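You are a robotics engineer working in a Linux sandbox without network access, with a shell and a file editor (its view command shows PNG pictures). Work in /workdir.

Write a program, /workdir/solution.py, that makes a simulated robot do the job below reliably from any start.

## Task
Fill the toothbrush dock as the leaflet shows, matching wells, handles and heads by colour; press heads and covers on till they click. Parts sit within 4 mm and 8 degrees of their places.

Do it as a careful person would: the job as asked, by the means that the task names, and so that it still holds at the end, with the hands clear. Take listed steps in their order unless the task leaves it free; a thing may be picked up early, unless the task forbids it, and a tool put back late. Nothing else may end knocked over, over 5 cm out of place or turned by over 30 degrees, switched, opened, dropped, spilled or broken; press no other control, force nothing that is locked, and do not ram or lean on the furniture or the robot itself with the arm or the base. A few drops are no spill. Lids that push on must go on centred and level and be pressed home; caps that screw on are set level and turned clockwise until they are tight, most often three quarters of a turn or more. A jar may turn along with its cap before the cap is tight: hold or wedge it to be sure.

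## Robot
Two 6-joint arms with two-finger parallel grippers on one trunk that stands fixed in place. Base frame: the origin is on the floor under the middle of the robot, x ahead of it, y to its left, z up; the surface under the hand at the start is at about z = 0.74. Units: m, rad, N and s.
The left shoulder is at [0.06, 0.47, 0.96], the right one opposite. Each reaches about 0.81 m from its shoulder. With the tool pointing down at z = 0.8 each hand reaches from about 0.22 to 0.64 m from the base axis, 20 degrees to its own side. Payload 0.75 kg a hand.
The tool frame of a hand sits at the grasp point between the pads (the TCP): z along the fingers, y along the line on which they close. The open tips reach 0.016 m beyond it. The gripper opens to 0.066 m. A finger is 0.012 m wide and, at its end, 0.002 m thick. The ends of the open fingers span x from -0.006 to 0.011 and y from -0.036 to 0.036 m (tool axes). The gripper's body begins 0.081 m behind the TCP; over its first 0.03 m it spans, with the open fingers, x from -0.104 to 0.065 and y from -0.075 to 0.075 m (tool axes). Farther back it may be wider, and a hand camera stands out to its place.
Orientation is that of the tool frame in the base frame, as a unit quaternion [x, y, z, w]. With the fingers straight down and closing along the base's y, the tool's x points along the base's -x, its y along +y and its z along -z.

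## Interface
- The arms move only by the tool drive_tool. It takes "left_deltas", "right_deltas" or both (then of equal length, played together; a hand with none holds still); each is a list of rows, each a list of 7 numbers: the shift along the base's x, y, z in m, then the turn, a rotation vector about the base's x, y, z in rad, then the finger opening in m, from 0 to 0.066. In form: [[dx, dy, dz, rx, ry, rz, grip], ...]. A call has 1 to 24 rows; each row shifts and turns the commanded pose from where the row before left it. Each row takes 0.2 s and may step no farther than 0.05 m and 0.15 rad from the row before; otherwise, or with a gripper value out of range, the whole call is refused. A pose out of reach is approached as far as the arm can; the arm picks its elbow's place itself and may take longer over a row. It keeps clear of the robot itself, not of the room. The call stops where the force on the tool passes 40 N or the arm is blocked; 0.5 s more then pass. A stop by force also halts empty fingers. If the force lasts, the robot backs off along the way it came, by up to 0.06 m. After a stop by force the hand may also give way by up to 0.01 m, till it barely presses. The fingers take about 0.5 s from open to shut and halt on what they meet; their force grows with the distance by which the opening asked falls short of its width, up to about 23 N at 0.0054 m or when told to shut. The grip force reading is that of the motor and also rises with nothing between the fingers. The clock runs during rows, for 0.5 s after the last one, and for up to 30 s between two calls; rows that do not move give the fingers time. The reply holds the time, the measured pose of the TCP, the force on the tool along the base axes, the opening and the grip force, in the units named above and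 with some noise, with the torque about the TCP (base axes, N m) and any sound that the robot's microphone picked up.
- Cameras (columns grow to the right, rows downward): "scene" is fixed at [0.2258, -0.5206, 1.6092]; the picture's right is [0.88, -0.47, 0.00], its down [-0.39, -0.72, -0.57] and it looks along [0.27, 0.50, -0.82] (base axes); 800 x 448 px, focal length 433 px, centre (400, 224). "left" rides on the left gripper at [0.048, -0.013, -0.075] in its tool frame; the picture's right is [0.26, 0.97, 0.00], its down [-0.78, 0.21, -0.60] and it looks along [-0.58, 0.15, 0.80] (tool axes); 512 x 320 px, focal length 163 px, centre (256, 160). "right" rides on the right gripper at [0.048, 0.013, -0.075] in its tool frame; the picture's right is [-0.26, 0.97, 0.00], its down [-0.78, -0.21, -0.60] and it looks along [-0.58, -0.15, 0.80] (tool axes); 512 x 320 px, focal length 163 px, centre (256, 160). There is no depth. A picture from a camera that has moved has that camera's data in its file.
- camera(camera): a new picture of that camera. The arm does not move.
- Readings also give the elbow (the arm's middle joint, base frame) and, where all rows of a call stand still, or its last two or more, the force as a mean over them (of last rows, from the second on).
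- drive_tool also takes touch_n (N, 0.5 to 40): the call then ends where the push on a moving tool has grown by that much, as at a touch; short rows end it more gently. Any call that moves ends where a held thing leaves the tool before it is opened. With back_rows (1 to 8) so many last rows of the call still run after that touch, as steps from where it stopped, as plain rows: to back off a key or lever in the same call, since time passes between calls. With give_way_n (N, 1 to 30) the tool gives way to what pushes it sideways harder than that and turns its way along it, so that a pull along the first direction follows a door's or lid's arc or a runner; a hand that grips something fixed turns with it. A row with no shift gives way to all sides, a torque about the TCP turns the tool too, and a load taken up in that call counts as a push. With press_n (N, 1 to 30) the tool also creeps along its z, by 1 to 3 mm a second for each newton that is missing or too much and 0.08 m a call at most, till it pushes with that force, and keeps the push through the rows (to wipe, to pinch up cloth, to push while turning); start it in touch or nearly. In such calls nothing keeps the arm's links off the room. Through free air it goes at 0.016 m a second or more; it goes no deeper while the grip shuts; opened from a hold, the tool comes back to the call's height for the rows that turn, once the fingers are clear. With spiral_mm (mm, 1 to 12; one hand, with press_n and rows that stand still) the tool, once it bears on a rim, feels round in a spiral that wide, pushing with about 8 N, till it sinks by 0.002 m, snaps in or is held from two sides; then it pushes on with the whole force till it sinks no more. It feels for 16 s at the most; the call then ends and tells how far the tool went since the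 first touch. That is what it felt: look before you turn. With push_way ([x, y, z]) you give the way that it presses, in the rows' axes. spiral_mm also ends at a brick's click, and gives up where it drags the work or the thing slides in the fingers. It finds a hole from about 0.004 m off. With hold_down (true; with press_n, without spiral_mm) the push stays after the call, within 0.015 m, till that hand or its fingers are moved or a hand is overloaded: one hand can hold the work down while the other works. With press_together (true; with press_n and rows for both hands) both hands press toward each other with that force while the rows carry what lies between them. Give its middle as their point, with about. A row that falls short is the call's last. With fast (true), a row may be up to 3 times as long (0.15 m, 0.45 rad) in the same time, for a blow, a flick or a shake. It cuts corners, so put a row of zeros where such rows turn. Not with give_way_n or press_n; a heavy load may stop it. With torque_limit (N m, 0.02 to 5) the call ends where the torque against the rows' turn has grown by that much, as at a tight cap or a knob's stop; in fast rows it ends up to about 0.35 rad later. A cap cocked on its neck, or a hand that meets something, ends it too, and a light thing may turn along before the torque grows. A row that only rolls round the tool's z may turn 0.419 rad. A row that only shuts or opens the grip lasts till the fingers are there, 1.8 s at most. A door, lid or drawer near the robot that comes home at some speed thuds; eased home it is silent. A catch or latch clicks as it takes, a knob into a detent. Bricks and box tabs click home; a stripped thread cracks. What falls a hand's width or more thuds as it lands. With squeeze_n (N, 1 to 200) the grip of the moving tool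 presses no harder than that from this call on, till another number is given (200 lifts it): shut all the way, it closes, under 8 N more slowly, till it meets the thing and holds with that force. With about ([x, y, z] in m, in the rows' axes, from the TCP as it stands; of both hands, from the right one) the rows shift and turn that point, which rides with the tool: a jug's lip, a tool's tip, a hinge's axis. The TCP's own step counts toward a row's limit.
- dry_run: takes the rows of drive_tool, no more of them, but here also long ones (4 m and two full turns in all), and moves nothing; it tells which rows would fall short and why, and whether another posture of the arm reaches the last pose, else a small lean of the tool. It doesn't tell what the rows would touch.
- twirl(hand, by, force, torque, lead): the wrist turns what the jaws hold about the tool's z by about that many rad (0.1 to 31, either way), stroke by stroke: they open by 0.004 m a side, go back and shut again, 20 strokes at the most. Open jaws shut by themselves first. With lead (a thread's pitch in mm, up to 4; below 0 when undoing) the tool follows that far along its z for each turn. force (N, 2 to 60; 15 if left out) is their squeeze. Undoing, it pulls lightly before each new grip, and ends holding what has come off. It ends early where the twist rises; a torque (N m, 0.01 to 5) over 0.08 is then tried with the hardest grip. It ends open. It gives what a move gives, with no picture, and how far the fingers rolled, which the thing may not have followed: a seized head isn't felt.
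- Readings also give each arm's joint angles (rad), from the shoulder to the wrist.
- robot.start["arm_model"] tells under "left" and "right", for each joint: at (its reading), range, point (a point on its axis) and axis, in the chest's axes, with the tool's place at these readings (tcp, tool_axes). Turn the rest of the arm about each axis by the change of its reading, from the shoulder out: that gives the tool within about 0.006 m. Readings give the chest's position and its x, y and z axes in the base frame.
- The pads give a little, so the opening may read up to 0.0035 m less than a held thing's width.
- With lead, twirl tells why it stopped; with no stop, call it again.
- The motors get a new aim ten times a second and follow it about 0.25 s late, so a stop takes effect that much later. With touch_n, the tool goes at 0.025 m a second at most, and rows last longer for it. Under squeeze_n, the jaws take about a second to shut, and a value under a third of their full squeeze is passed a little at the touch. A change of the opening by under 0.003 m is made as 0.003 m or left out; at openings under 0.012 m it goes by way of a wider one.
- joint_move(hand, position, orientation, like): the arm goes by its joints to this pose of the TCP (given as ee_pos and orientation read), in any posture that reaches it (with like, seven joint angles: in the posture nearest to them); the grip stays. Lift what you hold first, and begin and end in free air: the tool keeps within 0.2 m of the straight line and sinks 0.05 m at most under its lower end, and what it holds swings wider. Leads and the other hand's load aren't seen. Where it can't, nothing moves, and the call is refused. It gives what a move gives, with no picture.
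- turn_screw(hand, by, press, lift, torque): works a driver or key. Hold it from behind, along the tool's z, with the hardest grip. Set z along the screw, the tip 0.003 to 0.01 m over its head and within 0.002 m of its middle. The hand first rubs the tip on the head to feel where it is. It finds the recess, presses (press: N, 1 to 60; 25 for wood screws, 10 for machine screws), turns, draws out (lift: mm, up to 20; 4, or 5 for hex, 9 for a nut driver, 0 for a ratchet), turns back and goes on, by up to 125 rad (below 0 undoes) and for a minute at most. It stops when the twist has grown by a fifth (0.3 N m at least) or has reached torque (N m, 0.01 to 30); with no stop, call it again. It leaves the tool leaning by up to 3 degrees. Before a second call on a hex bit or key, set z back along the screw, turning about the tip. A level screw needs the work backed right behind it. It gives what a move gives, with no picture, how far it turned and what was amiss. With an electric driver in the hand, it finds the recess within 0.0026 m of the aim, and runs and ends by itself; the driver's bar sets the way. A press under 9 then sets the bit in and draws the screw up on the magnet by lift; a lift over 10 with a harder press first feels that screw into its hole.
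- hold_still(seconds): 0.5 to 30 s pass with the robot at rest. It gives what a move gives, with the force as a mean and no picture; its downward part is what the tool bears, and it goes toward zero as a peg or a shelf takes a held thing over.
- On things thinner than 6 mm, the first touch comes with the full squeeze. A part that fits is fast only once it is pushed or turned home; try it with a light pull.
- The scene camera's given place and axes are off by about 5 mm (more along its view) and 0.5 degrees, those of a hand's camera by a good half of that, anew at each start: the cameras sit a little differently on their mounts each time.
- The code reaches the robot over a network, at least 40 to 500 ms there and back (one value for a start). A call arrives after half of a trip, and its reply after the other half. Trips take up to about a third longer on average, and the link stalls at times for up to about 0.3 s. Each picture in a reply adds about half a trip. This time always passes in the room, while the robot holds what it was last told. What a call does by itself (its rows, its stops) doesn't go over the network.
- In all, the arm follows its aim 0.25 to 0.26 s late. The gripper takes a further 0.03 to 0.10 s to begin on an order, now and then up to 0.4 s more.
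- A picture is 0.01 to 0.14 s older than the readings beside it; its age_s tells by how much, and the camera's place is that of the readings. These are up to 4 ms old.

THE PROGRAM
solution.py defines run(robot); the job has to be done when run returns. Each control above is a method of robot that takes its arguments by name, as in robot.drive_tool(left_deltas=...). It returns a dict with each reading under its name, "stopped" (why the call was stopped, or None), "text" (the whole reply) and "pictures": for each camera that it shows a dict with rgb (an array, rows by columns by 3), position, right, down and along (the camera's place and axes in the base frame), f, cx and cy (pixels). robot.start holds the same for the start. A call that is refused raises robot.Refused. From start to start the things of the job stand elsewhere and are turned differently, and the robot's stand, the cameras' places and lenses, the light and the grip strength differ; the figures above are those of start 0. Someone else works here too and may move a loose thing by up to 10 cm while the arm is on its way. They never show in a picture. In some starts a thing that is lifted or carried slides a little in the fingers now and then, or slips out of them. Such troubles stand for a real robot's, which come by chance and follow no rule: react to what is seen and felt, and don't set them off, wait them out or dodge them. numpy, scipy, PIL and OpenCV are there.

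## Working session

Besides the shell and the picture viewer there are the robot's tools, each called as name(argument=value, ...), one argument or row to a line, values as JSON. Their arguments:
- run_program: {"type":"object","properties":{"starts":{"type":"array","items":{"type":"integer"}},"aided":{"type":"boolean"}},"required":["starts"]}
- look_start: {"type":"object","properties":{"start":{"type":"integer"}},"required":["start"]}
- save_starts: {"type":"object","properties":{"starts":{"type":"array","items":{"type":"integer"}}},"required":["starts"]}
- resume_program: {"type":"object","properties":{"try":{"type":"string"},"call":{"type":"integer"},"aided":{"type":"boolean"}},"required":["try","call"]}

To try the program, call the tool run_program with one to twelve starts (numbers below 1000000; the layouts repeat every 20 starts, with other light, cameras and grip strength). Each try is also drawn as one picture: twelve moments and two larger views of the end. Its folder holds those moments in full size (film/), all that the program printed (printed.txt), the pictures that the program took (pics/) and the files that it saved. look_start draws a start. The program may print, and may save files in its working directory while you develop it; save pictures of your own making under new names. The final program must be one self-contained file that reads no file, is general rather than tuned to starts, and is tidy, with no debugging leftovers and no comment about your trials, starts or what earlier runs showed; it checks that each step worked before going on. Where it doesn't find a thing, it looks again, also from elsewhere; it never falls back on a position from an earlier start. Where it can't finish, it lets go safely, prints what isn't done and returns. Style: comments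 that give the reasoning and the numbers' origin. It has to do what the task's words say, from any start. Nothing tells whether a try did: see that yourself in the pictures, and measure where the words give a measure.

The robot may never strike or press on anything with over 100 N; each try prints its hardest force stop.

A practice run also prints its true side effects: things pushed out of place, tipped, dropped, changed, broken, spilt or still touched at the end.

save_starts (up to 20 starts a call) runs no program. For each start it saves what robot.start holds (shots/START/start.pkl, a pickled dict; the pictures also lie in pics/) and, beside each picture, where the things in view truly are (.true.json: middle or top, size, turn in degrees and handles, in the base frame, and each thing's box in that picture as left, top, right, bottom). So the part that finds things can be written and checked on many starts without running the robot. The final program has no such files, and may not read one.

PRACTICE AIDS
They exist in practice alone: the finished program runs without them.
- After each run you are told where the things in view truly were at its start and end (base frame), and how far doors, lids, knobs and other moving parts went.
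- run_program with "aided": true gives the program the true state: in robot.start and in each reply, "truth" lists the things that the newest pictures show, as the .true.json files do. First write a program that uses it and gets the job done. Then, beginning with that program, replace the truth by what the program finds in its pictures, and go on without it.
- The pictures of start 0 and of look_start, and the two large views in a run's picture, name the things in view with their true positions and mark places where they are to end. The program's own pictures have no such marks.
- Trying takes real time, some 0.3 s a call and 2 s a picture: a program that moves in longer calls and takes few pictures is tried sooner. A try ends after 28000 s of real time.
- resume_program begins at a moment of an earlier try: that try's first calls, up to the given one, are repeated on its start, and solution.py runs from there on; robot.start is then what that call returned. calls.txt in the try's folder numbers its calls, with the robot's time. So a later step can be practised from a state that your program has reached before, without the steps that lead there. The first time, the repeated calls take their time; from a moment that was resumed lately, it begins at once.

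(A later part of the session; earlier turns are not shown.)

```bash
cd /workdir; cat src/a_geometry.py src/b_things.py
```

```text
"""Fill the toothbrush dock: handles, then heads, then covers, then the pump.

The arms' readings are off by millimetres and degrees, so nothing is placed by them alone. One Kalman filter holds the
errors of both arms and all cameras together with the pose of every thing, and each picture refines it by the outlines
that it shows. Each part is looked at again before it is taken, before it is set in, and after it is let go.
Lengths are in m and angles in rad, unless a table says mm or degrees.
"""
import collections
import contextlib
import functools
import itertools

import cv2
import numpy as np
from scipy import linalg, ndimage, spatial
from scipy.sparse import csgraph
from scipy.spatial.transform import Rotation

MM = 0.001
DEG = np.pi / 180
TABLE = 0.74
EYE = np.eye(3)
UP = EYE[2]
dbg = say = lambda *a: None  #dev


class Trouble(Exception):
    """A step did not work out; whoever catches this looks again and plans anew."""


# ---------------------------------------------------------------- geometry

def turn(vector):
    return Rotation.from_rotvec(vector).as_matrix()


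def turn_vector(matrix):
    return Rotation.from_matrix(matrix).as_rotvec()


def about(axis, angle):
    """Rotation about coordinate axis 0, 1 or 2; an array of angles gives an array of matrices."""
    cos, sin = np.cos(angle), np.sin(angle)
    i, j = (axis + 1) % 3, (axis + 2) % 3
    matrix = np.zeros(np.shape(angle) + (3, 3))
    matrix[..., axis, axis] = 1
    matrix[..., i, i] = matrix[..., j, j] = cos
    matrix[..., j, i], matrix[..., i, j] = sin, -sin
    return matrix


def unit(vector):
    return vector / (np.linalg.norm(vector, axis=-1, keepdims=True) + 1e-12)


def swing(start, end):
    """The shortest rotation that takes one direction to another."""
    normal = np.cross(start, end)
    return turn(unit(normal) * np.arctan2(np.linalg.norm(normal), start @ end))


def frame_along(axis):
    """Some axes whose z is this one."""
    return about(2, np.arctan2(axis[..., 1], axis[..., 0])) @ about(1, np.arccos(np.clip(axis[..., 2], -1, 1)))


def angle_between(one, other):
    return np.arccos(np.clip(one @ other, -1, 1))


def twists(point, axes):
    """6 x 6: the motions (speed at the base origin, spin) of shifts along three axes and of turns about them."""
    return np.block([[axes, np.cross(point, axes.T).T], [np.zeros((3, 3)), axes]])


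# ---------------------------------------------------------------- kinematics

# The arm as robot.start["arm_model"] describes it: waist, shoulder, elbow and a spherical wrist. The right arm mirrors
# the left. The elbow reads STRAIGHT when it is stretched. The model's third joint never moves and is left out.
SIDE = {"left": -1, "right": 1}
OTHER = {"left": "right", "right": "left"}
SHOULDER = {hand: np.array([0.06, -0.47 * side, 0.96]) for hand, side in SIDE.items()}
UPPER_ARM, FOREARM, HAND, STRAIGHT = 0.3058, 0.3, 0.2, 0.196
JOINT_LOW = np.array([-3.054, -1.815, 0.035, -3.054, -1.833, -3.054])
JOINT_HIGH = np.array([3.054, 1.222, 3.107, 3.054, 2.199, 3.054])
FLANGE = about(1, np.pi / 2)
OPEN = 0.066


def chain(hand, q):
    """Tool position and axes, and a point on and the direction of each joint's axis; q may hold many postures."""
    side, q = SIDE[hand], np.moveaxis(q, -1, 0)
    waist = about(2, side * q[0])
    elbow = SHOULDER[hand] + UPPER_ARM * (waist @ about(1, q[1] + STRAIGHT - np.pi / 2))[..., 0]
    fore = waist @ about(1, q[1] + q[2] - np.pi / 2)
    wrist = elbow + FOREARM * fore[..., 0]
    palm = fore @ about(0, side * q[3]) @ about(1, q[4])
    axes = palm @ about(0, side * q[5]) @ FLANGE
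    shoulder = np.broadcast_to(SHOULDER[hand], elbow.shape)
    points = np.stack([shoulder, shoulder, elbow, wrist, wrist, wrist], -2)
    ways = np.stack([side * waist[..., 2], waist[..., 1], waist[..., 1], side * fore[..., 0], palm[..., 1],
                     side * palm[..., 0]], -2)
    return wrist + HAND * axes[..., 2], axes, points, ways


def jacobian(hand, q):
    """6 x 6: how the tool shifts and turns with each joint."""
    position, _, points, ways = chain(hand, q)
    return np.vstack([np.cross(ways, position - points).T, ways.T])


def solve_joints(hand, position, axes, like=None):
    """Elbow-up joint angles for one pose or many; NaN where out of reach. Of the wrist's two postures it takes the
    one nearer to `like`, or else the one with less roll of the forearm."""
    side = SIDE[hand]
    reach = position - HAND * axes[..., 2] - SHOULDER[hand]
    cos = ((reach ** 2).sum(-1) - UPPER_ARM ** 2 - FOREARM ** 2) / (2 * UPPER_ARM * FOREARM)
    bend = np.arccos(np.where(np.abs(cos) < 1, cos, np.nan))
    rise = (np.arctan2(reach[..., 2], np.hypot(reach[..., 0], reach[..., 1]))
            + np.arctan2(FOREARM * np.sin(bend), UPPER_ARM + FOREARM * np.cos(bend)))
    heading = np.arctan2(reach[..., 1], reach[..., 0])
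    rest = np.swapaxes(about(2, heading) @ about(1, bend - rise), -1, -2) @ axes @ FLANGE.T
    q = np.stack([side * heading, np.pi / 2 - STRAIGHT - rise, bend + STRAIGHT,
                  side * np.arctan2(rest[..., 1, 0], -rest[..., 2, 0]), np.arccos(np.clip(rest[..., 0, 0], -1, 1)),
                  side * np.arctan2(rest[..., 0, 1], rest[..., 0, 2])], -1)
    flipped = q * [1, 1, 1, 1, -1, 1] - np.sign(q) * [0, 0, 0, np.pi, 0, np.pi]
    like = np.zeros(6) if like is None else like
    cost = [np.abs(option - like)[..., 3::2] @ [[4], [1]] for option in (q, flipped)]
    return np.where(cost[0] <= cost[1], q, flipped)


def refine_joints(hand, q, position, axes, doubt):
    """The joint readings are coarse (0.8 mm at the tool), so they are fitted to a finer reading of the tool's pose.
    `doubt` is that of the joints, the position and the axes."""
    guess = q
    for _ in range(2):
        at, turned = chain(hand, q)[:2]
        scale = np.repeat(doubt[1:], 3)
        rows = np.vstack([jacobian(hand, q) / scale[:, None], np.eye(6) / doubt[0]])
        miss = np.r_[np.r_[position - at, turn_vector(axes @ turned.T)] / scale, (guess - q) / doubt[0]]
        q = q + np.linalg.lstsq(rows, miss, rcond=None)[0]
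    return q


def tool_axes(heading, tilt):
    """Fingers tilted from straight down toward a heading, closing level, with the camera on the lower side."""
    return about(2, heading) @ about(1, np.pi - tilt)


def camera_mount(hand):
    """Place and axes (right, down, along) of a hand's camera in its tool frame: the task's figures, to more digits."""
    side = SIDE[hand]
    along = unit(np.array([-0.5771, -0.1529 * side, 0.8022]))
    right = unit(np.cross(UP, along)) * -1
    return np.array([0.0484, 0.013 * side, -0.0748]), np.stack([right, np.cross(along, right), along], 1)
# ---------------------------------------------------------------- the things

COLOURS = ("blue", "pink", "green", "yellow")

# Profiles of the round parts as measured in close pictures: height (mm), radius (mm), and the look of the stretch that
# begins there. "own" is the part's colour; None has no look that could be told from a background.
PROFILES = {
    "handle": [(0, 0, "own"), (0, 13.15, "own"), (48, 13.5, "own"), (111.7, 12.35, "own"), (111.7, 9.8, "white"),
               (120.5, 9.6, "white"), (120.5, 2, None), (139, 2, None), (139, 0, None)],
    "head": [(0, 0, "own"), (0, 7.3, "own"), (19.5, 7.4, "own"), (29, 5.25, "own"), (38, 3.8, None), (48, 3.6, None),
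             (48, 7, None), (68, 7, None), (68, 0, None)],
    "cover": [(0, 0, "white"), (0, 13, "white"), (9, 13, "white"), (9, 12.4, "clear"), (82, 11.3, "clear"),
              (84, 9.5, "clear"), (84, 0, None)],
    "pump": [(0, 0, "white"), (0, 17, "white"), (20, 17, "red"), (34, 17, None), (46, 17, "white"), (98, 17, "white"),
             (104, 14, "white"), (104, 11.8, "red"), (122, 11.8, "red"), (126, 9, "red"), (126, 0, None)],
}
# Length, width, height and look of the dock and of the two boards that the parts come on.
BOXES = {"dock": (0.3, 0.08, 0.036, None), "board": (0.2, 0.13, 0.008, "wood")}
# The wells' middles along the dock, the ring painted round the coloured ones (outer, inner radius), and their depth.
WELLS = np.array([-115, -60, -5, 50, 112]) * MM
RING = (23.6 * MM, 16.45 * MM)
WELL_DEPTH = 0.024
# Corners of a finger in the tool frame, y counted from its pad; fitted to the hand cameras' pictures. Each edge is
# (corner, corner, the share of it that is straight, a corner on its inner side).
FINGER_CORNERS = np.array([[9.63, 0.11, 15.71], [-1.47, 0.04, 15.65], [-26.56, 6.96, -54.04], [8.78, 2.65, 13.5],
                           [15.25, 19.1, -20.61]]) * MM
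FINGER_EDGES = ((0, 1, np.linspace(0.3, 0.7, 3), 4), (1, 2, np.linspace(0.06, 0.75, 12), 4),
                (3, 4, np.linspace(0.06, 0.6, 10), 2))


class Lathe:
    """A round surface about the z axis through `centre`."""
    CIRCLE = np.c_[np.cos(np.arange(28) * np.pi / 14), np.sin(np.arange(28) * np.pi / 14), np.zeros(28)]

    def __init__(self, profile, colour=None, centre=(0, 0, 0)):
        self.z, self.r = np.array([node[:2] for node in profile]).T * MM
        self.looks = [colour if node[2] == "own" else node[2] for node in profile]
        self.normals = unit(np.c_[np.diff(self.z), -np.diff(self.r)])
        self.centre = np.array(centre)
        self.cones = [(self.z[i], self.r[i], self.z[i + 1], self.r[i + 1]) for i in range(len(profile) - 1)
                      if self.z[i + 1] > self.z[i]]
        self.corners = np.concatenate([self.CIRCLE[::2] * r + UP * z for z, r in zip(self.z, self.r)])

    def outline(self, eye):
        """Yields (points, tangents, outward ways, look inside) of each edge that faces the eye."""
        eye = eye - self.centre
        for edge in itertools.chain(self.flanks(eye), self.rims(eye)):
            if edge[3] and len(edge[0]):
                yield (edge[0] + self.centre,) + edge[1:]

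    def flanks(self, eye):
        for i in np.nonzero(np.diff(self.z) > 4 * MM)[0]:
            length = self.z[i + 1] - self.z[i]
            slope = (self.r[i + 1] - self.r[i]) / length
            grazing = (self.r[i] + slope * (eye[2] - self.z[i])) / np.hypot(*eye[:2])
            if abs(grazing) < 0.9:
                count = int(np.clip(length / (2.5 * MM), 3, 20))
                rise = np.tile((np.arange(count) + 0.7) / (count + 0.4), 2)[:, None] * length
                angle = np.repeat(np.arctan2(eye[1], eye[0]) + np.array([1, -1]) * np.arccos(grazing), count)
                out = np.c_[np.cos(angle), np.sin(angle), 0 * angle]
                yield out * (self.r[i] + slope * rise) + UP * (self.z[i] + rise), out * slope + UP, out, self.looks[i]

    def rims(self, eye):
        out = self.CIRCLE
        for i in range(1, len(self.z) - 1):
            points, tangents = out * self.r[i] + UP * self.z[i], np.cross(UP, out)
            (r0, z0), (r1, z1) = self.normals[i - 1:i + 1]
            normals = [out * r0 + UP * z0, out * r1 + UP * z1]
            facing = [(unit(eye - points) * normal).sum(1) for normal in normals]
            looks = self.looks[i - 1:i + 1]
            if r0 * z1 - z0 * r1 > 0.05:
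                for side in (0, 1):
                    keep = (facing[side] > 0.1) & (facing[1 - side] < 0)
                    yield points[keep], tangents[keep], (normals[0] + normals[1])[keep], looks[side]
            if looks[0] != looks[1]:
                # Where two looks meet, the edge is sought by the one that is not white.
                side = int(looks[0] in ("white", None))
                way = (out * -z1 + UP * r1) * -1 if side else out * -z0 + UP * r0
                keep = (facing[side] > 0.15) & (facing[1 - side] > 0)
                if looks[1 - side] or self.normals[i - side, 1] or self.normals[i - 1 + side, 1]:
                    yield points[keep], tangents[keep], way[keep], looks[side]

    def hides(self, eye, points, slack):
        """Which points lie behind this solid, thinned by `slack`, as seen from the eye."""
        eye, rays = eye - self.centre, points - eye
        rise = np.where(np.abs(rays[:, 2]) < 1e-9, 1e-9, rays[:, 2])
        flat, across = (rays[:, :2] ** 2).sum(1), rays[:, :2] @ eye[:2]
        hidden = np.zeros(len(points), bool)
        for z0, r0, z1, r1 in self.cones:
            ends = (z0 + slack - eye[2]) / rise, (z1 - slack - eye[2]) / rise
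            first, last = np.maximum(np.minimum(*ends), 0), np.minimum(np.maximum(*ends), 0.997)
            slope = (r1 - r0) / (z1 - z0)
            radius = r0 - slack + slope * (eye[2] - z0)
            a, b = flat - (slope * rise) ** 2, across - radius * slope * rise
            shares = np.stack([first, last, np.clip(-b / np.maximum(a, 1e-12), first, last)])
            hidden |= (last > first) & ((a * shares ** 2 + 2 * b * shares).min(0) + eye[:2] @ eye[:2] < radius ** 2)
        return hidden


class Box:
    """A box that stands on the origin."""

    def __init__(self, length, width, height, look):
        self.half, self.look = np.array([length, width, height]) / 2, look
        self.centre = UP * height / 2
        self.corners = self.centre + self.half * list(itertools.product(np.linspace(-1, 1, 11), (-1, 1), (-1, 1)))

    def outline(self, eye):
        eye = eye - self.centre
        for along, (one, other) in itertools.product((0, 1), itertools.product((-1, 1), repeat=2)):
            across = 1 - along
            if self.look and (one * eye[across] > self.half[across]) != (other * eye[2] > self.half[2]):
                out = one * EYE[across] + other * UP
                points = self.centre + self.half * (out + np.outer(np.linspace(-0.9, 0.9, 14), EYE[along]))
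                yield points, np.tile(EYE[along], (14, 1)), np.tile(out, (14, 1)), self.look

    def hides(self, eye, points, slack):
        rays = points - eye
        rays = np.where(np.abs(rays) < 1e-9, 1e-9, rays)
        ends = [(self.centre + sign * (self.half - slack) - eye) / rays for sign in (-1, 1)]
        return np.maximum(np.minimum(*ends).max(1), 0) < np.minimum(np.maximum(*ends).min(1), 0.997)


def finger_outline(width):
    for mirror in (1, -1):
        corners = (FINGER_CORNERS + [0, width / 2, 0]) * [1, mirror, 1]
        for start, end, shares, inner in FINGER_EDGES:
            points = corners[start] + np.outer(shares, corners[end] - corners[start])
            yield points, np.tile(corners[end] - corners[start], (len(shares), 1)), points - corners[inner], "dark"


class Thing:
    """Its origin is the middle of its foot (a cover's open end) and its z axis points to its top. The pose is in the
    base frame, or in the tool frame while a hand holds it. The dock's `colour` lists those of its wells."""

    def __init__(self, kind, colour, position, axes):
        self.kind, self.colour, self.position, self.axes = kind, colour, np.array(position, float), axes
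        self.hand = self.columns = self.doubt = self.seat = None
        self.pegs = []
        if kind in BOXES:
            self.solid = Box(*BOXES[kind])
        else:
            self.solid = Lathe(PROFILES[kind], colour)
            self.length, self.radius = self.solid.z.max(), self.solid.r.max()
        self.surfaces = [self.solid]
        if kind == "dock":
            outer, inner = np.array(RING) / MM
            ring = [(0, outer + 3, None), (0, outer, "own"), (0, inner, None), (-5, inner, None)]
            self.surfaces += [Lathe(ring, name, (x, 0, BOXES[kind][2])) for x, name in zip(WELLS, colour)]

    def __str__(self):
        return f"{self.colour} {self.kind}" if self.colour in COLOURS else self.kind
```

```bash
cd /workdir; cat src/c_vision.py
```

```text
# ---------------------------------------------------------------- pictures

def step(value, softness):
    return 1 / (1 + np.exp(-np.clip(value / softness, -30, 30)))


def tones(rgb):
    """Redness, blueness and brightness as logarithms, so that shade changes only the last."""
    red, green, blue = np.moveaxis(np.log(np.maximum(rgb, 0) + 0.04), -1, 0)
    return red - green, blue - green, (red + green + blue) / 3


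# How much a pixel has each look, from its tones relative to the table's grey. The bounds lie midway between the
# measured tones of a look and those of its nearest neighbour (yellow and wood, pink and red, clear and table).
LOOKS = {
    "blue": lambda r, b, light: step(b - r - 0.27, 0.05) * step(b - 0.15, 0.04),
    "pink": lambda r, b, light: step(r - 0.24, 0.04) * step(b + 0.08, 0.04) * step(0.85 - r + b, 0.06),
    "green": lambda r, b, light: step(-r - 0.15, 0.05) * step(-b - 0.15, 0.05),
    "yellow": lambda r, b, light: step(-b - 0.45 - 3 * np.maximum(r - 0.2, 0), 0.06) * step(r + 0.05, 0.05),
    "red": lambda r, b, light: step(r - b - 0.8, 0.06) * step(b + 0.35, 0.05),
    "wood": lambda r, b, light: step(r - 0.12, 0.04) * step(0.5 - r, 0.04) * step(-b - 0.2, 0.04),
    "white": lambda r, b, light: step(light + 0.7, 0.1) * step(0.3 - np.hypot(r - 0.08, b + 0.05), 0.04),
    "bright": lambda r, b, light: step(light - 0.05, 0.07) * step(0.3 - np.hypot(r - 0.08, b + 0.05), 0.04),
    "clear": lambda r, b, light: step(b - r - 0.06, 0.02) * step(0.27 - b + r, 0.05) * step(light + 0.8, 0.1),
    "grey": lambda r, b, light: step(light + 1.05, 0.08) * step(-0.33 - light, 0.04) * step(0.15 - np.hypot(r, b), 0.03),
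    "dark": lambda r, b, light: step(-0.6 - light, 0.1) * step(0.3 - np.hypot(r, b), 0.05),
    "black": lambda r, b, light: step(-1.35 - light, 0.1) * step(0.3 - np.hypot(r, b), 0.05),
}
GAMMA = 1.6


def given_pose(picture):
    axes = np.stack([picture["right"], picture["down"], picture["along"]], 1)
    return np.array(picture["position"]), turn(turn_vector(axes))


class View:
    """One picture, with the arms' joints and openings at its time. `position` and `axes` are the camera's pose: at
    first as given, then as the model has it."""

    def __init__(self, camera, picture, joints, widths, grey=None):
        self.camera, self.joints, self.widths = camera, dict(joints), dict(widths)
        self.rgb, self.focal = picture["rgb"], picture["f"]
        self.centre = np.array([picture["cx"], picture["cy"]]) - 0.5
        self.position, self.axes = self.given = given_pose(picture)
        self.grey = self.table_colour(grey)
        self.image = (self.rgb / self.grey).astype(np.float32)

    def table_colour(self, otherwise):
        """The colour of the lit table top, which takes out the camera's cast and the light's."""
        grid = np.mgrid[0.28:0.68:40j, -0.55:0.55:90j].reshape(2, -1).T
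        pixels, seen = self.project(np.c_[grid, np.full(len(grid), TABLE)])
        colours = self.rgb[tuple(pixels[seen].astype(int).T[::-1])].astype(float)
        colours = colours[(colours.min(1) > 0.72 * colours.max(1)) & (colours.min(1) > 55)]
        if len(colours) < 40:
            return np.full(3, 170.0) if otherwise is None else otherwise
        return np.median(colours[colours.sum(1) >= np.percentile(colours.sum(1), 40)], 0)

    def project(self, points, border=0):
        """Pixels of points in the base frame, and whether they lie in the picture."""
        local = (points - self.position) @ self.axes
        pixels = self.centre + self.focal * local[..., :2] / np.maximum(local[..., 2:], MM)
        size = np.array(self.rgb.shape[1::-1]) - 1
        return pixels, (local[..., 2] > 0.02) & ((pixels >= border) & (pixels <= size - border)).all(-1)

    def gradient(self, points, normals):
        """How far each point's pixel moves along its normal when the point moves along x, y and z."""
        local = (points - self.position) @ self.axes
        sloped = np.c_[normals, -(normals * local[:, :2]).sum(1) / local[:, 2]]
        return sloped @ self.axes.T * self.focal / local[:, 2:]

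    def find_edges(self, pixels, normals, looks, reach):
        """Searches `reach` pixels to both sides of each point for a step from its look to something else. Gives the
        offset along the normal, whether a step was found, and whether the robot's black is in the way."""
        offsets = np.arange(-2 * np.ceil(reach.max()) - 7, 2 * np.ceil(reach.max()) + 8) / 2
        line = pixels[:, None] + offsets[:, None] * normals[:, None]
        beside = normals[:, None, ::-1] * [-0.8, 0.8]
        colours = sum(cv2.remap(self.image, (line + k * beside).astype(np.float32), None, cv2.INTER_CUBIC,
                                borderMode=cv2.BORDER_REPLICATE) for k in (-1, 0, 1)) / 3
        shades = np.array(tones(colours))
        match = np.zeros(colours.shape[:2])
        for look in set(looks):
            match[looks == look] = LOOKS[look](*shades[:, looks == look])
        black = LOOKS["black"](*shades) * (looks != "dark")[:, None]

        def shifted(values, samples):
            return values[:, 5 + samples:len(offsets) - 5 + samples]

        # The lens blurs light, not the picture's gamma-coded values; in those a bright thing would seem swollen.
        light = np.maximum(colours, 0) ** GAMMA
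        slope = np.linalg.norm(shifted(light, 1) - shifted(light, -1)
                               + (shifted(light, 2) - shifted(light, -2)) / 2, axis=2)
        inside = np.maximum(shifted(match, -3), shifted(match, -4))
        evidence = inside * (1 - np.minimum(shifted(match, 3), shifted(match, 4)))
        # A clear cover takes on the colour of what lies behind it, but is always bluer than that.
        blue = shades[1] - shades[0]
        bluer = step(shifted(blue, -4) - shifted(blue, 4) - 0.05, 0.015) * step(0.5 - np.abs(shifted(blue, -4)), 0.05)
        # White is told from the table's grey only where it is the brighter.
        brighter = inside * step(shifted(shades[2], -3) - shifted(shades[2], 4) - 0.12, 0.03)
        evidence = np.where((looks == "white")[:, None], np.maximum(evidence, brighter), evidence)
        evidence = np.where((looks == "clear")[:, None], bluer, evidence) * (1 - shifted(black, 4))
        offsets = offsets[6:-6]
        before, here, after = slope[:, :-2], slope[:, 1:-1], slope[:, 2:]
        near = np.exp(-0.5 * (offsets / reach[:, None]) ** 2) * (np.abs(offsets) <= reach[:, None])
        score = ((here >= before) & (here > after)) * evidence[:, 1:-1] * here ** 0.3 * near
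        best = np.arange(len(pixels)), score.argmax(1)
        curve = np.minimum(before[best] - 2 * here[best] + after[best], -1e-9)
        found = (score[best] > 0) & (evidence[:, 1:-1][best] > 0.35)
        middle = black.shape[1] // 2
        blocked = black[:, middle - 4:middle + 5].max(1) > 0.5
        return offsets[best[1]] + found * 0.25 * (before[best] - after[best]) / curve, found, blocked


# ---------------------------------------------------------------- the model

# Spread of each arm's errors: six joint zeros (the task's 2 to 6 degrees at the tool lie mostly in the wrist), the
# shift and tilt of its foot, and the shift and turn of its camera. Then the scene camera's shift and turn.
ARM_DOUBT = np.r_[0.02, 0.025, 0.025, 0.05, 0.04, 0.05, [4 * MM] * 3, 0.006, 0.006, [3 * MM] * 3, [0.004] * 3]
SCENE_DOUBT = np.r_[[7 * MM] * 3, [0.01] * 3]
CAMERA_COLUMNS = {"left": np.arange(17), "right": np.arange(17, 34), "scene": np.arange(34, 40)}
# An edge is found to 0.1 to 0.2 px, but neighbours err alike, so each counts for less. A whole edge may also seem
# swollen by blur, and a whole picture may be off by what the arm crept since it was taken.
EDGE_DOUBT, SWELL_DOUBT = 0.4, 0.25
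PICTURE_DOUBT = np.r_[[0.12 * MM] * 3, [0.0005] * 3]


class Edges:
    """The edge points of one view: `local` in the frame of their `owner`, the index of a thing (-1: the fingers), and
    the line in the picture (`normals`, `distance`) that each was found on."""

    def __init__(self, **columns):
        self.__dict__.update(columns)

    def only(self, keep):
        return Edges(**{name: values[keep] for name, values in self.__dict__.items()})


class Model:
    """Extended Kalman filter over the errors of arms and cameras and the poses of the things (six columns each)."""

    def __init__(self):
        self.errors = np.zeros(40)
        self.cov = np.diag(np.r_[ARM_DOUBT, ARM_DOUBT, SCENE_DOUBT] ** 2)
        self.things = []

    def add(self, thing, doubt):
        thing.columns, thing.doubt = len(self.cov) + np.arange(6), doubt
        self.cov = np.pad(self.cov, (0, 6))
        self.things.append(thing)
        self.loosen(thing, doubt)
        return thing

    def remove(self, thing):
        self.cov = np.delete(np.delete(self.cov, thing.columns, 0), thing.columns, 1)
        self.things.remove(thing)
        for index, other in enumerate(self.things):
            other.columns = len(self.errors) + 6 * index + np.arange(6)

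    def loosen(self, thing, doubt):
        """Adds doubt about a thing's shifts and turns, in the frame that its pose is kept in."""
        self.cov[thing.columns, thing.columns] += np.square(doubt)

    def forget(self, thing, which):
        """Makes some of a thing's six coordinates certain at their present values."""
        self.cov[thing.columns[which]] = self.cov[:, thing.columns[which]] = 0

    def true_chain(self, hand, q):
        """As chain(), but where the arm truly is at these readings."""
        errors = self.errors[CAMERA_COLUMNS[hand]]
        position, axes, points, ways = chain(hand, q + errors[:6])
        tilt = turn([*errors[9:11], 0])
        foot = SHOULDER[hand] + errors[6:9] - tilt @ SHOULDER[hand]
        return foot + position @ tilt.T, tilt @ axes, foot + points @ tilt.T, ways @ tilt.T

    def joints_for(self, hand, position, axes, like=None):
        """The readings at which the tool truly has this pose."""
        errors = self.errors[CAMERA_COLUMNS[hand]]
        tilt = turn([*errors[9:11], 0])
        upright = SHOULDER[hand] + (position - SHOULDER[hand] - errors[6:9]) @ tilt
        return solve_joints(hand, upright, tilt.T @ axes, like) - errors[:6]

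    def tool(self, hand, q):
        """Position, axes and twists (how it moves with each column) of a tool; pose() and aim() give the same."""
        position, axes, points, ways = self.true_chain(hand, q)
        motion = np.zeros((6, len(self.cov)))
        motion[:, CAMERA_COLUMNS[hand][:11]] = np.hstack([np.hstack([np.cross(points, ways), ways]).T,
                                                          twists(SHOULDER[hand], EYE)[:, :5]])
        return position, axes, motion

    def frame(self, hand, joints):
        return self.tool(hand, joints[hand]) if hand else (np.zeros(3), EYE, np.zeros((6, len(self.cov))))

    def pose(self, thing, joints):
        origin, axes, motion = self.frame(thing.hand, joints)
        position = origin + axes @ thing.position
        motion[:, thing.columns] = twists(position, axes)
        return position, axes @ thing.axes, motion

    def aim(self, view):
        """Sets the view's camera pose from the present errors."""
        columns = CAMERA_COLUMNS[view.camera][-6:]
        hand = view.camera if view.camera in SIDE else None
        origin, axes, motion = self.frame(hand, view.joints)
        offset, mount = camera_mount(hand) if hand else view.given
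        view.position = origin + axes @ (offset + self.errors[columns[:3]])
        view.axes = axes @ turn(self.errors[columns[3:]]) @ mount
        motion[:, columns] = twists(view.position, axes)
        return view.position, view.axes, motion

    def hand_over(self, thing, hand, joints):
        """From now on the thing rides with this hand, or with none."""
        position, axes, motion = self.pose(thing, joints)
        origin, frame, carried = self.frame(hand, joints)
        change = np.eye(len(self.cov))
        change[thing.columns] = np.linalg.solve(twists(position, frame), motion - carried)
        self.cov = change @ self.cov @ change.T
        thing.hand, thing.position, thing.axes = hand, (position - origin) @ frame, frame.T @ axes

    def snapshot(self):
        return self.errors, [(thing.position, thing.axes) for thing in self.things]

    def restore(self, snapshot, change):
        self.errors = snapshot[0] + change[:len(self.errors)]
        for thing, (position, axes) in zip(self.things, snapshot[1]):
            thing.position = position + change[thing.columns[:3]]
            thing.axes = turn(change[thing.columns[3:]]) @ axes

    def poses(self, view):
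        """The poses of all things at a view's time, and last that of the tool that the camera rides on."""
        own = view.camera if view.camera in SIDE else None
        return [self.pose(thing, view.joints) for thing in self.things] + [self.frame(own, view.joints)]

    def linearise(self, view, edges):
        """Each edge point's pixel, how it moves along its normal with each column, and how with the camera alone."""
        poses, camera = self.poses(view), self.aim(view)[2]
        points = np.zeros_like(edges.local)
        rows, jitter = np.zeros((len(points), len(self.cov))), np.zeros((len(points), 6))
        for owner in np.unique(edges.owner):
            mine, (position, axes, motion) = edges.owner == owner, poses[owner]
            points[mine] = position + edges.local[mine] @ axes.T
            gradient = view.gradient(points[mine], edges.normals[mine])
            lever = np.c_[gradient, np.cross(points[mine], gradient)]
            rows[mine] = lever @ (motion - camera)
            if owner >= 0 and self.things[owner].hand != view.camera:
                jitter[mine] = lever @ twists(view.position, EYE)
        return view.project(points)[0], rows, jitter

    def hidden(self, view, points, poses, slack=0.4 * MM):
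        """Which points some thing hides from the view."""
        hidden = np.zeros(len(points), bool)
        for thing, (position, axes, _) in zip(self.things, poses):
            hidden |= thing.solid.hides((view.position - position) @ axes, (points - position) @ axes, slack)
        return hidden

    def expect(self, view, only):
        """The edge points that the view should show, of all things or of those in `only`."""
        self.aim(view)
        poses, pieces = self.poses(view), []
        for owner, (thing, (position, axes, _)) in enumerate(zip(self.things, poses)):
            if only is None or thing in only:
                eye = (view.position - position) @ axes
                pieces += [(owner, edge) for surface in thing.surfaces for edge in surface.outline(eye)]
        if view.widths.get(view.camera, 0) > OPEN - MM:
            pieces += [(-1, edge) for edge in finger_outline(view.widths[view.camera])]
        if not pieces:
            return None
        counts = [len(edge[0]) for _, edge in pieces]
        owner = np.repeat([index for index, _ in pieces], counts)
        local, tangents, outward = (np.concatenate([edge[k] for _, edge in pieces]) for k in range(3))
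        axes = np.array([pose[1] for pose in poses])[owner]
        points = np.array([pose[0] for pose in poses])[owner] + np.einsum("nij,nj->ni", axes, local)
        pixels, seen = view.project(points, border=4)
        along, out = (view.project(points + 0.1 * MM * np.einsum("nij,nj->ni", axes, unit(way)))[0] - pixels
                      for way in (tangents, outward))
        normals = unit(along[:, ::-1] * [-1, 1])
        across = (normals * out).sum(1)
        # An edge is of no use where its samples crowd, or where 5 mm of the thing fill less than 1.5 pixels.
        seen &= (np.abs(across) > 0.03) & (np.linalg.norm(along, axis=1) > 0.02)
        seen[seen] &= ~self.hidden(view, points[seen], poses) | (owner[seen] < 0)
        edges = Edges(owner=owner, local=local, normals=normals * np.sign(across)[:, None],
                      group=np.repeat(np.arange(len(pieces)), counts),
                      looks=np.repeat([edge[3] for _, edge in pieces], counts))
        return edges.only(seen) if seen.any() else None

    def measure(self, view, cov, limit, only):
        """Seeks each expected edge as far as its doubt goes, within `limit` pixels."""
        edges = self.expect(view, only)
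        if edges is not None:
            pixels, rows, _ = self.linearise(view, edges)
            edges.reach = np.clip(2.5 * np.sqrt(np.abs((rows @ cov * rows).sum(1))), 2, limit)
            edges.offset, edges.found, edges.blocked = view.find_edges(pixels, edges.normals, edges.looks, edges.reach)
            edges.distance = (pixels * edges.normals).sum(1) + edges.offset
        return edges

    def weigh(self, view, edges, change):
        """What one view's edges add to the normal equations, with its swell and jitter eliminated."""
        pixels, rows, jitter = self.linearise(view, edges)
        miss = edges.distance - (pixels * edges.normals).sum(1)
        scale = np.maximum(edges.reach / 4, EDGE_DOUBT)
        weights = 1 / (scale ** 2 + miss ** 2)
        nuisance = np.c_[jitter * PICTURE_DOUBT, SWELL_DOUBT * (edges.group[:, None] == np.unique(edges.group))]
        both = np.c_[rows, miss + rows @ change]
        mixed = nuisance.T @ (both * weights[:, None])
        inner = nuisance.T @ (nuisance * weights[:, None]) + np.eye(nuisance.shape[1])
        return both.T @ (both * weights[:, None]) - mixed.T @ np.linalg.solve(inner, mixed)

    def support(self, measured):
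        """For each thing, how many of its edge points fit, and how many should have."""
        counts = np.zeros((len(self.things) + 1, 2))
        for _, edges in measured:
            fits = edges.found & (np.abs(edges.offset) < 1)
            np.add.at(counts, edges.owner, np.c_[fits, fits | ~edges.blocked & (edges.looks != "white")])
        return dict(zip(self.things, counts))

    def solve(self, measured, start, change):
        """One Gauss-Newton step from the estimate `start` + `change`. Gives the new change and its covariance."""
        total = np.zeros((len(change) + 1,) * 2)
        for view, edges in measured:
            if len(edges.owner):
                total += self.weigh(view, edges, change)
        cov = np.linalg.solve(np.eye(len(change)) + self.cov @ total[:-1, :-1], self.cov)
        change = cov @ total[:-1, -1]
        self.restore(start, change)
        return change, (cov + cov.T) / 2

    def update(self, views, limits=(12, 6, 3, 2), only=None, prior=None):
        """Fits everything to the views, searching less far in each round. A thing whose outline is not found is left
        as it was and does not sway the rest. Returns the support of each thing. Views that were used already must not
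        count twice: `prior` then gives the errors and their covariance from before them."""
        start, change = self.snapshot(), np.zeros(len(self.cov))
        if prior:
            change[:len(self.errors)] = self.errors - prior[0]
            start = prior[0], start[1]
            self.cov = linalg.block_diag(prior[1], *(np.diag(np.square(thing.doubt)) for thing in self.things))
        for limit in (*limits, limits[-1]):
            measured = [(view, self.measure(view, self.cov, limit, only)) for view in views]
            measured = [(view, edges) for view, edges in measured if edges is not None]
            support = self.support(measured)
            doubted = [index for index, (fits, due) in enumerate(support.values())
                       if limit == limits[-1] and fits < max(0.25 * due, 4)]
            measured = [(view, edges.only(edges.found & ~np.isin(edges.owner, doubted))) for view, edges in measured]
            for _ in range(2):
                change, cov = self.solve(measured, start, change)
        self.cov = cov
        for view in views:
            self.aim(view)
        return support
```

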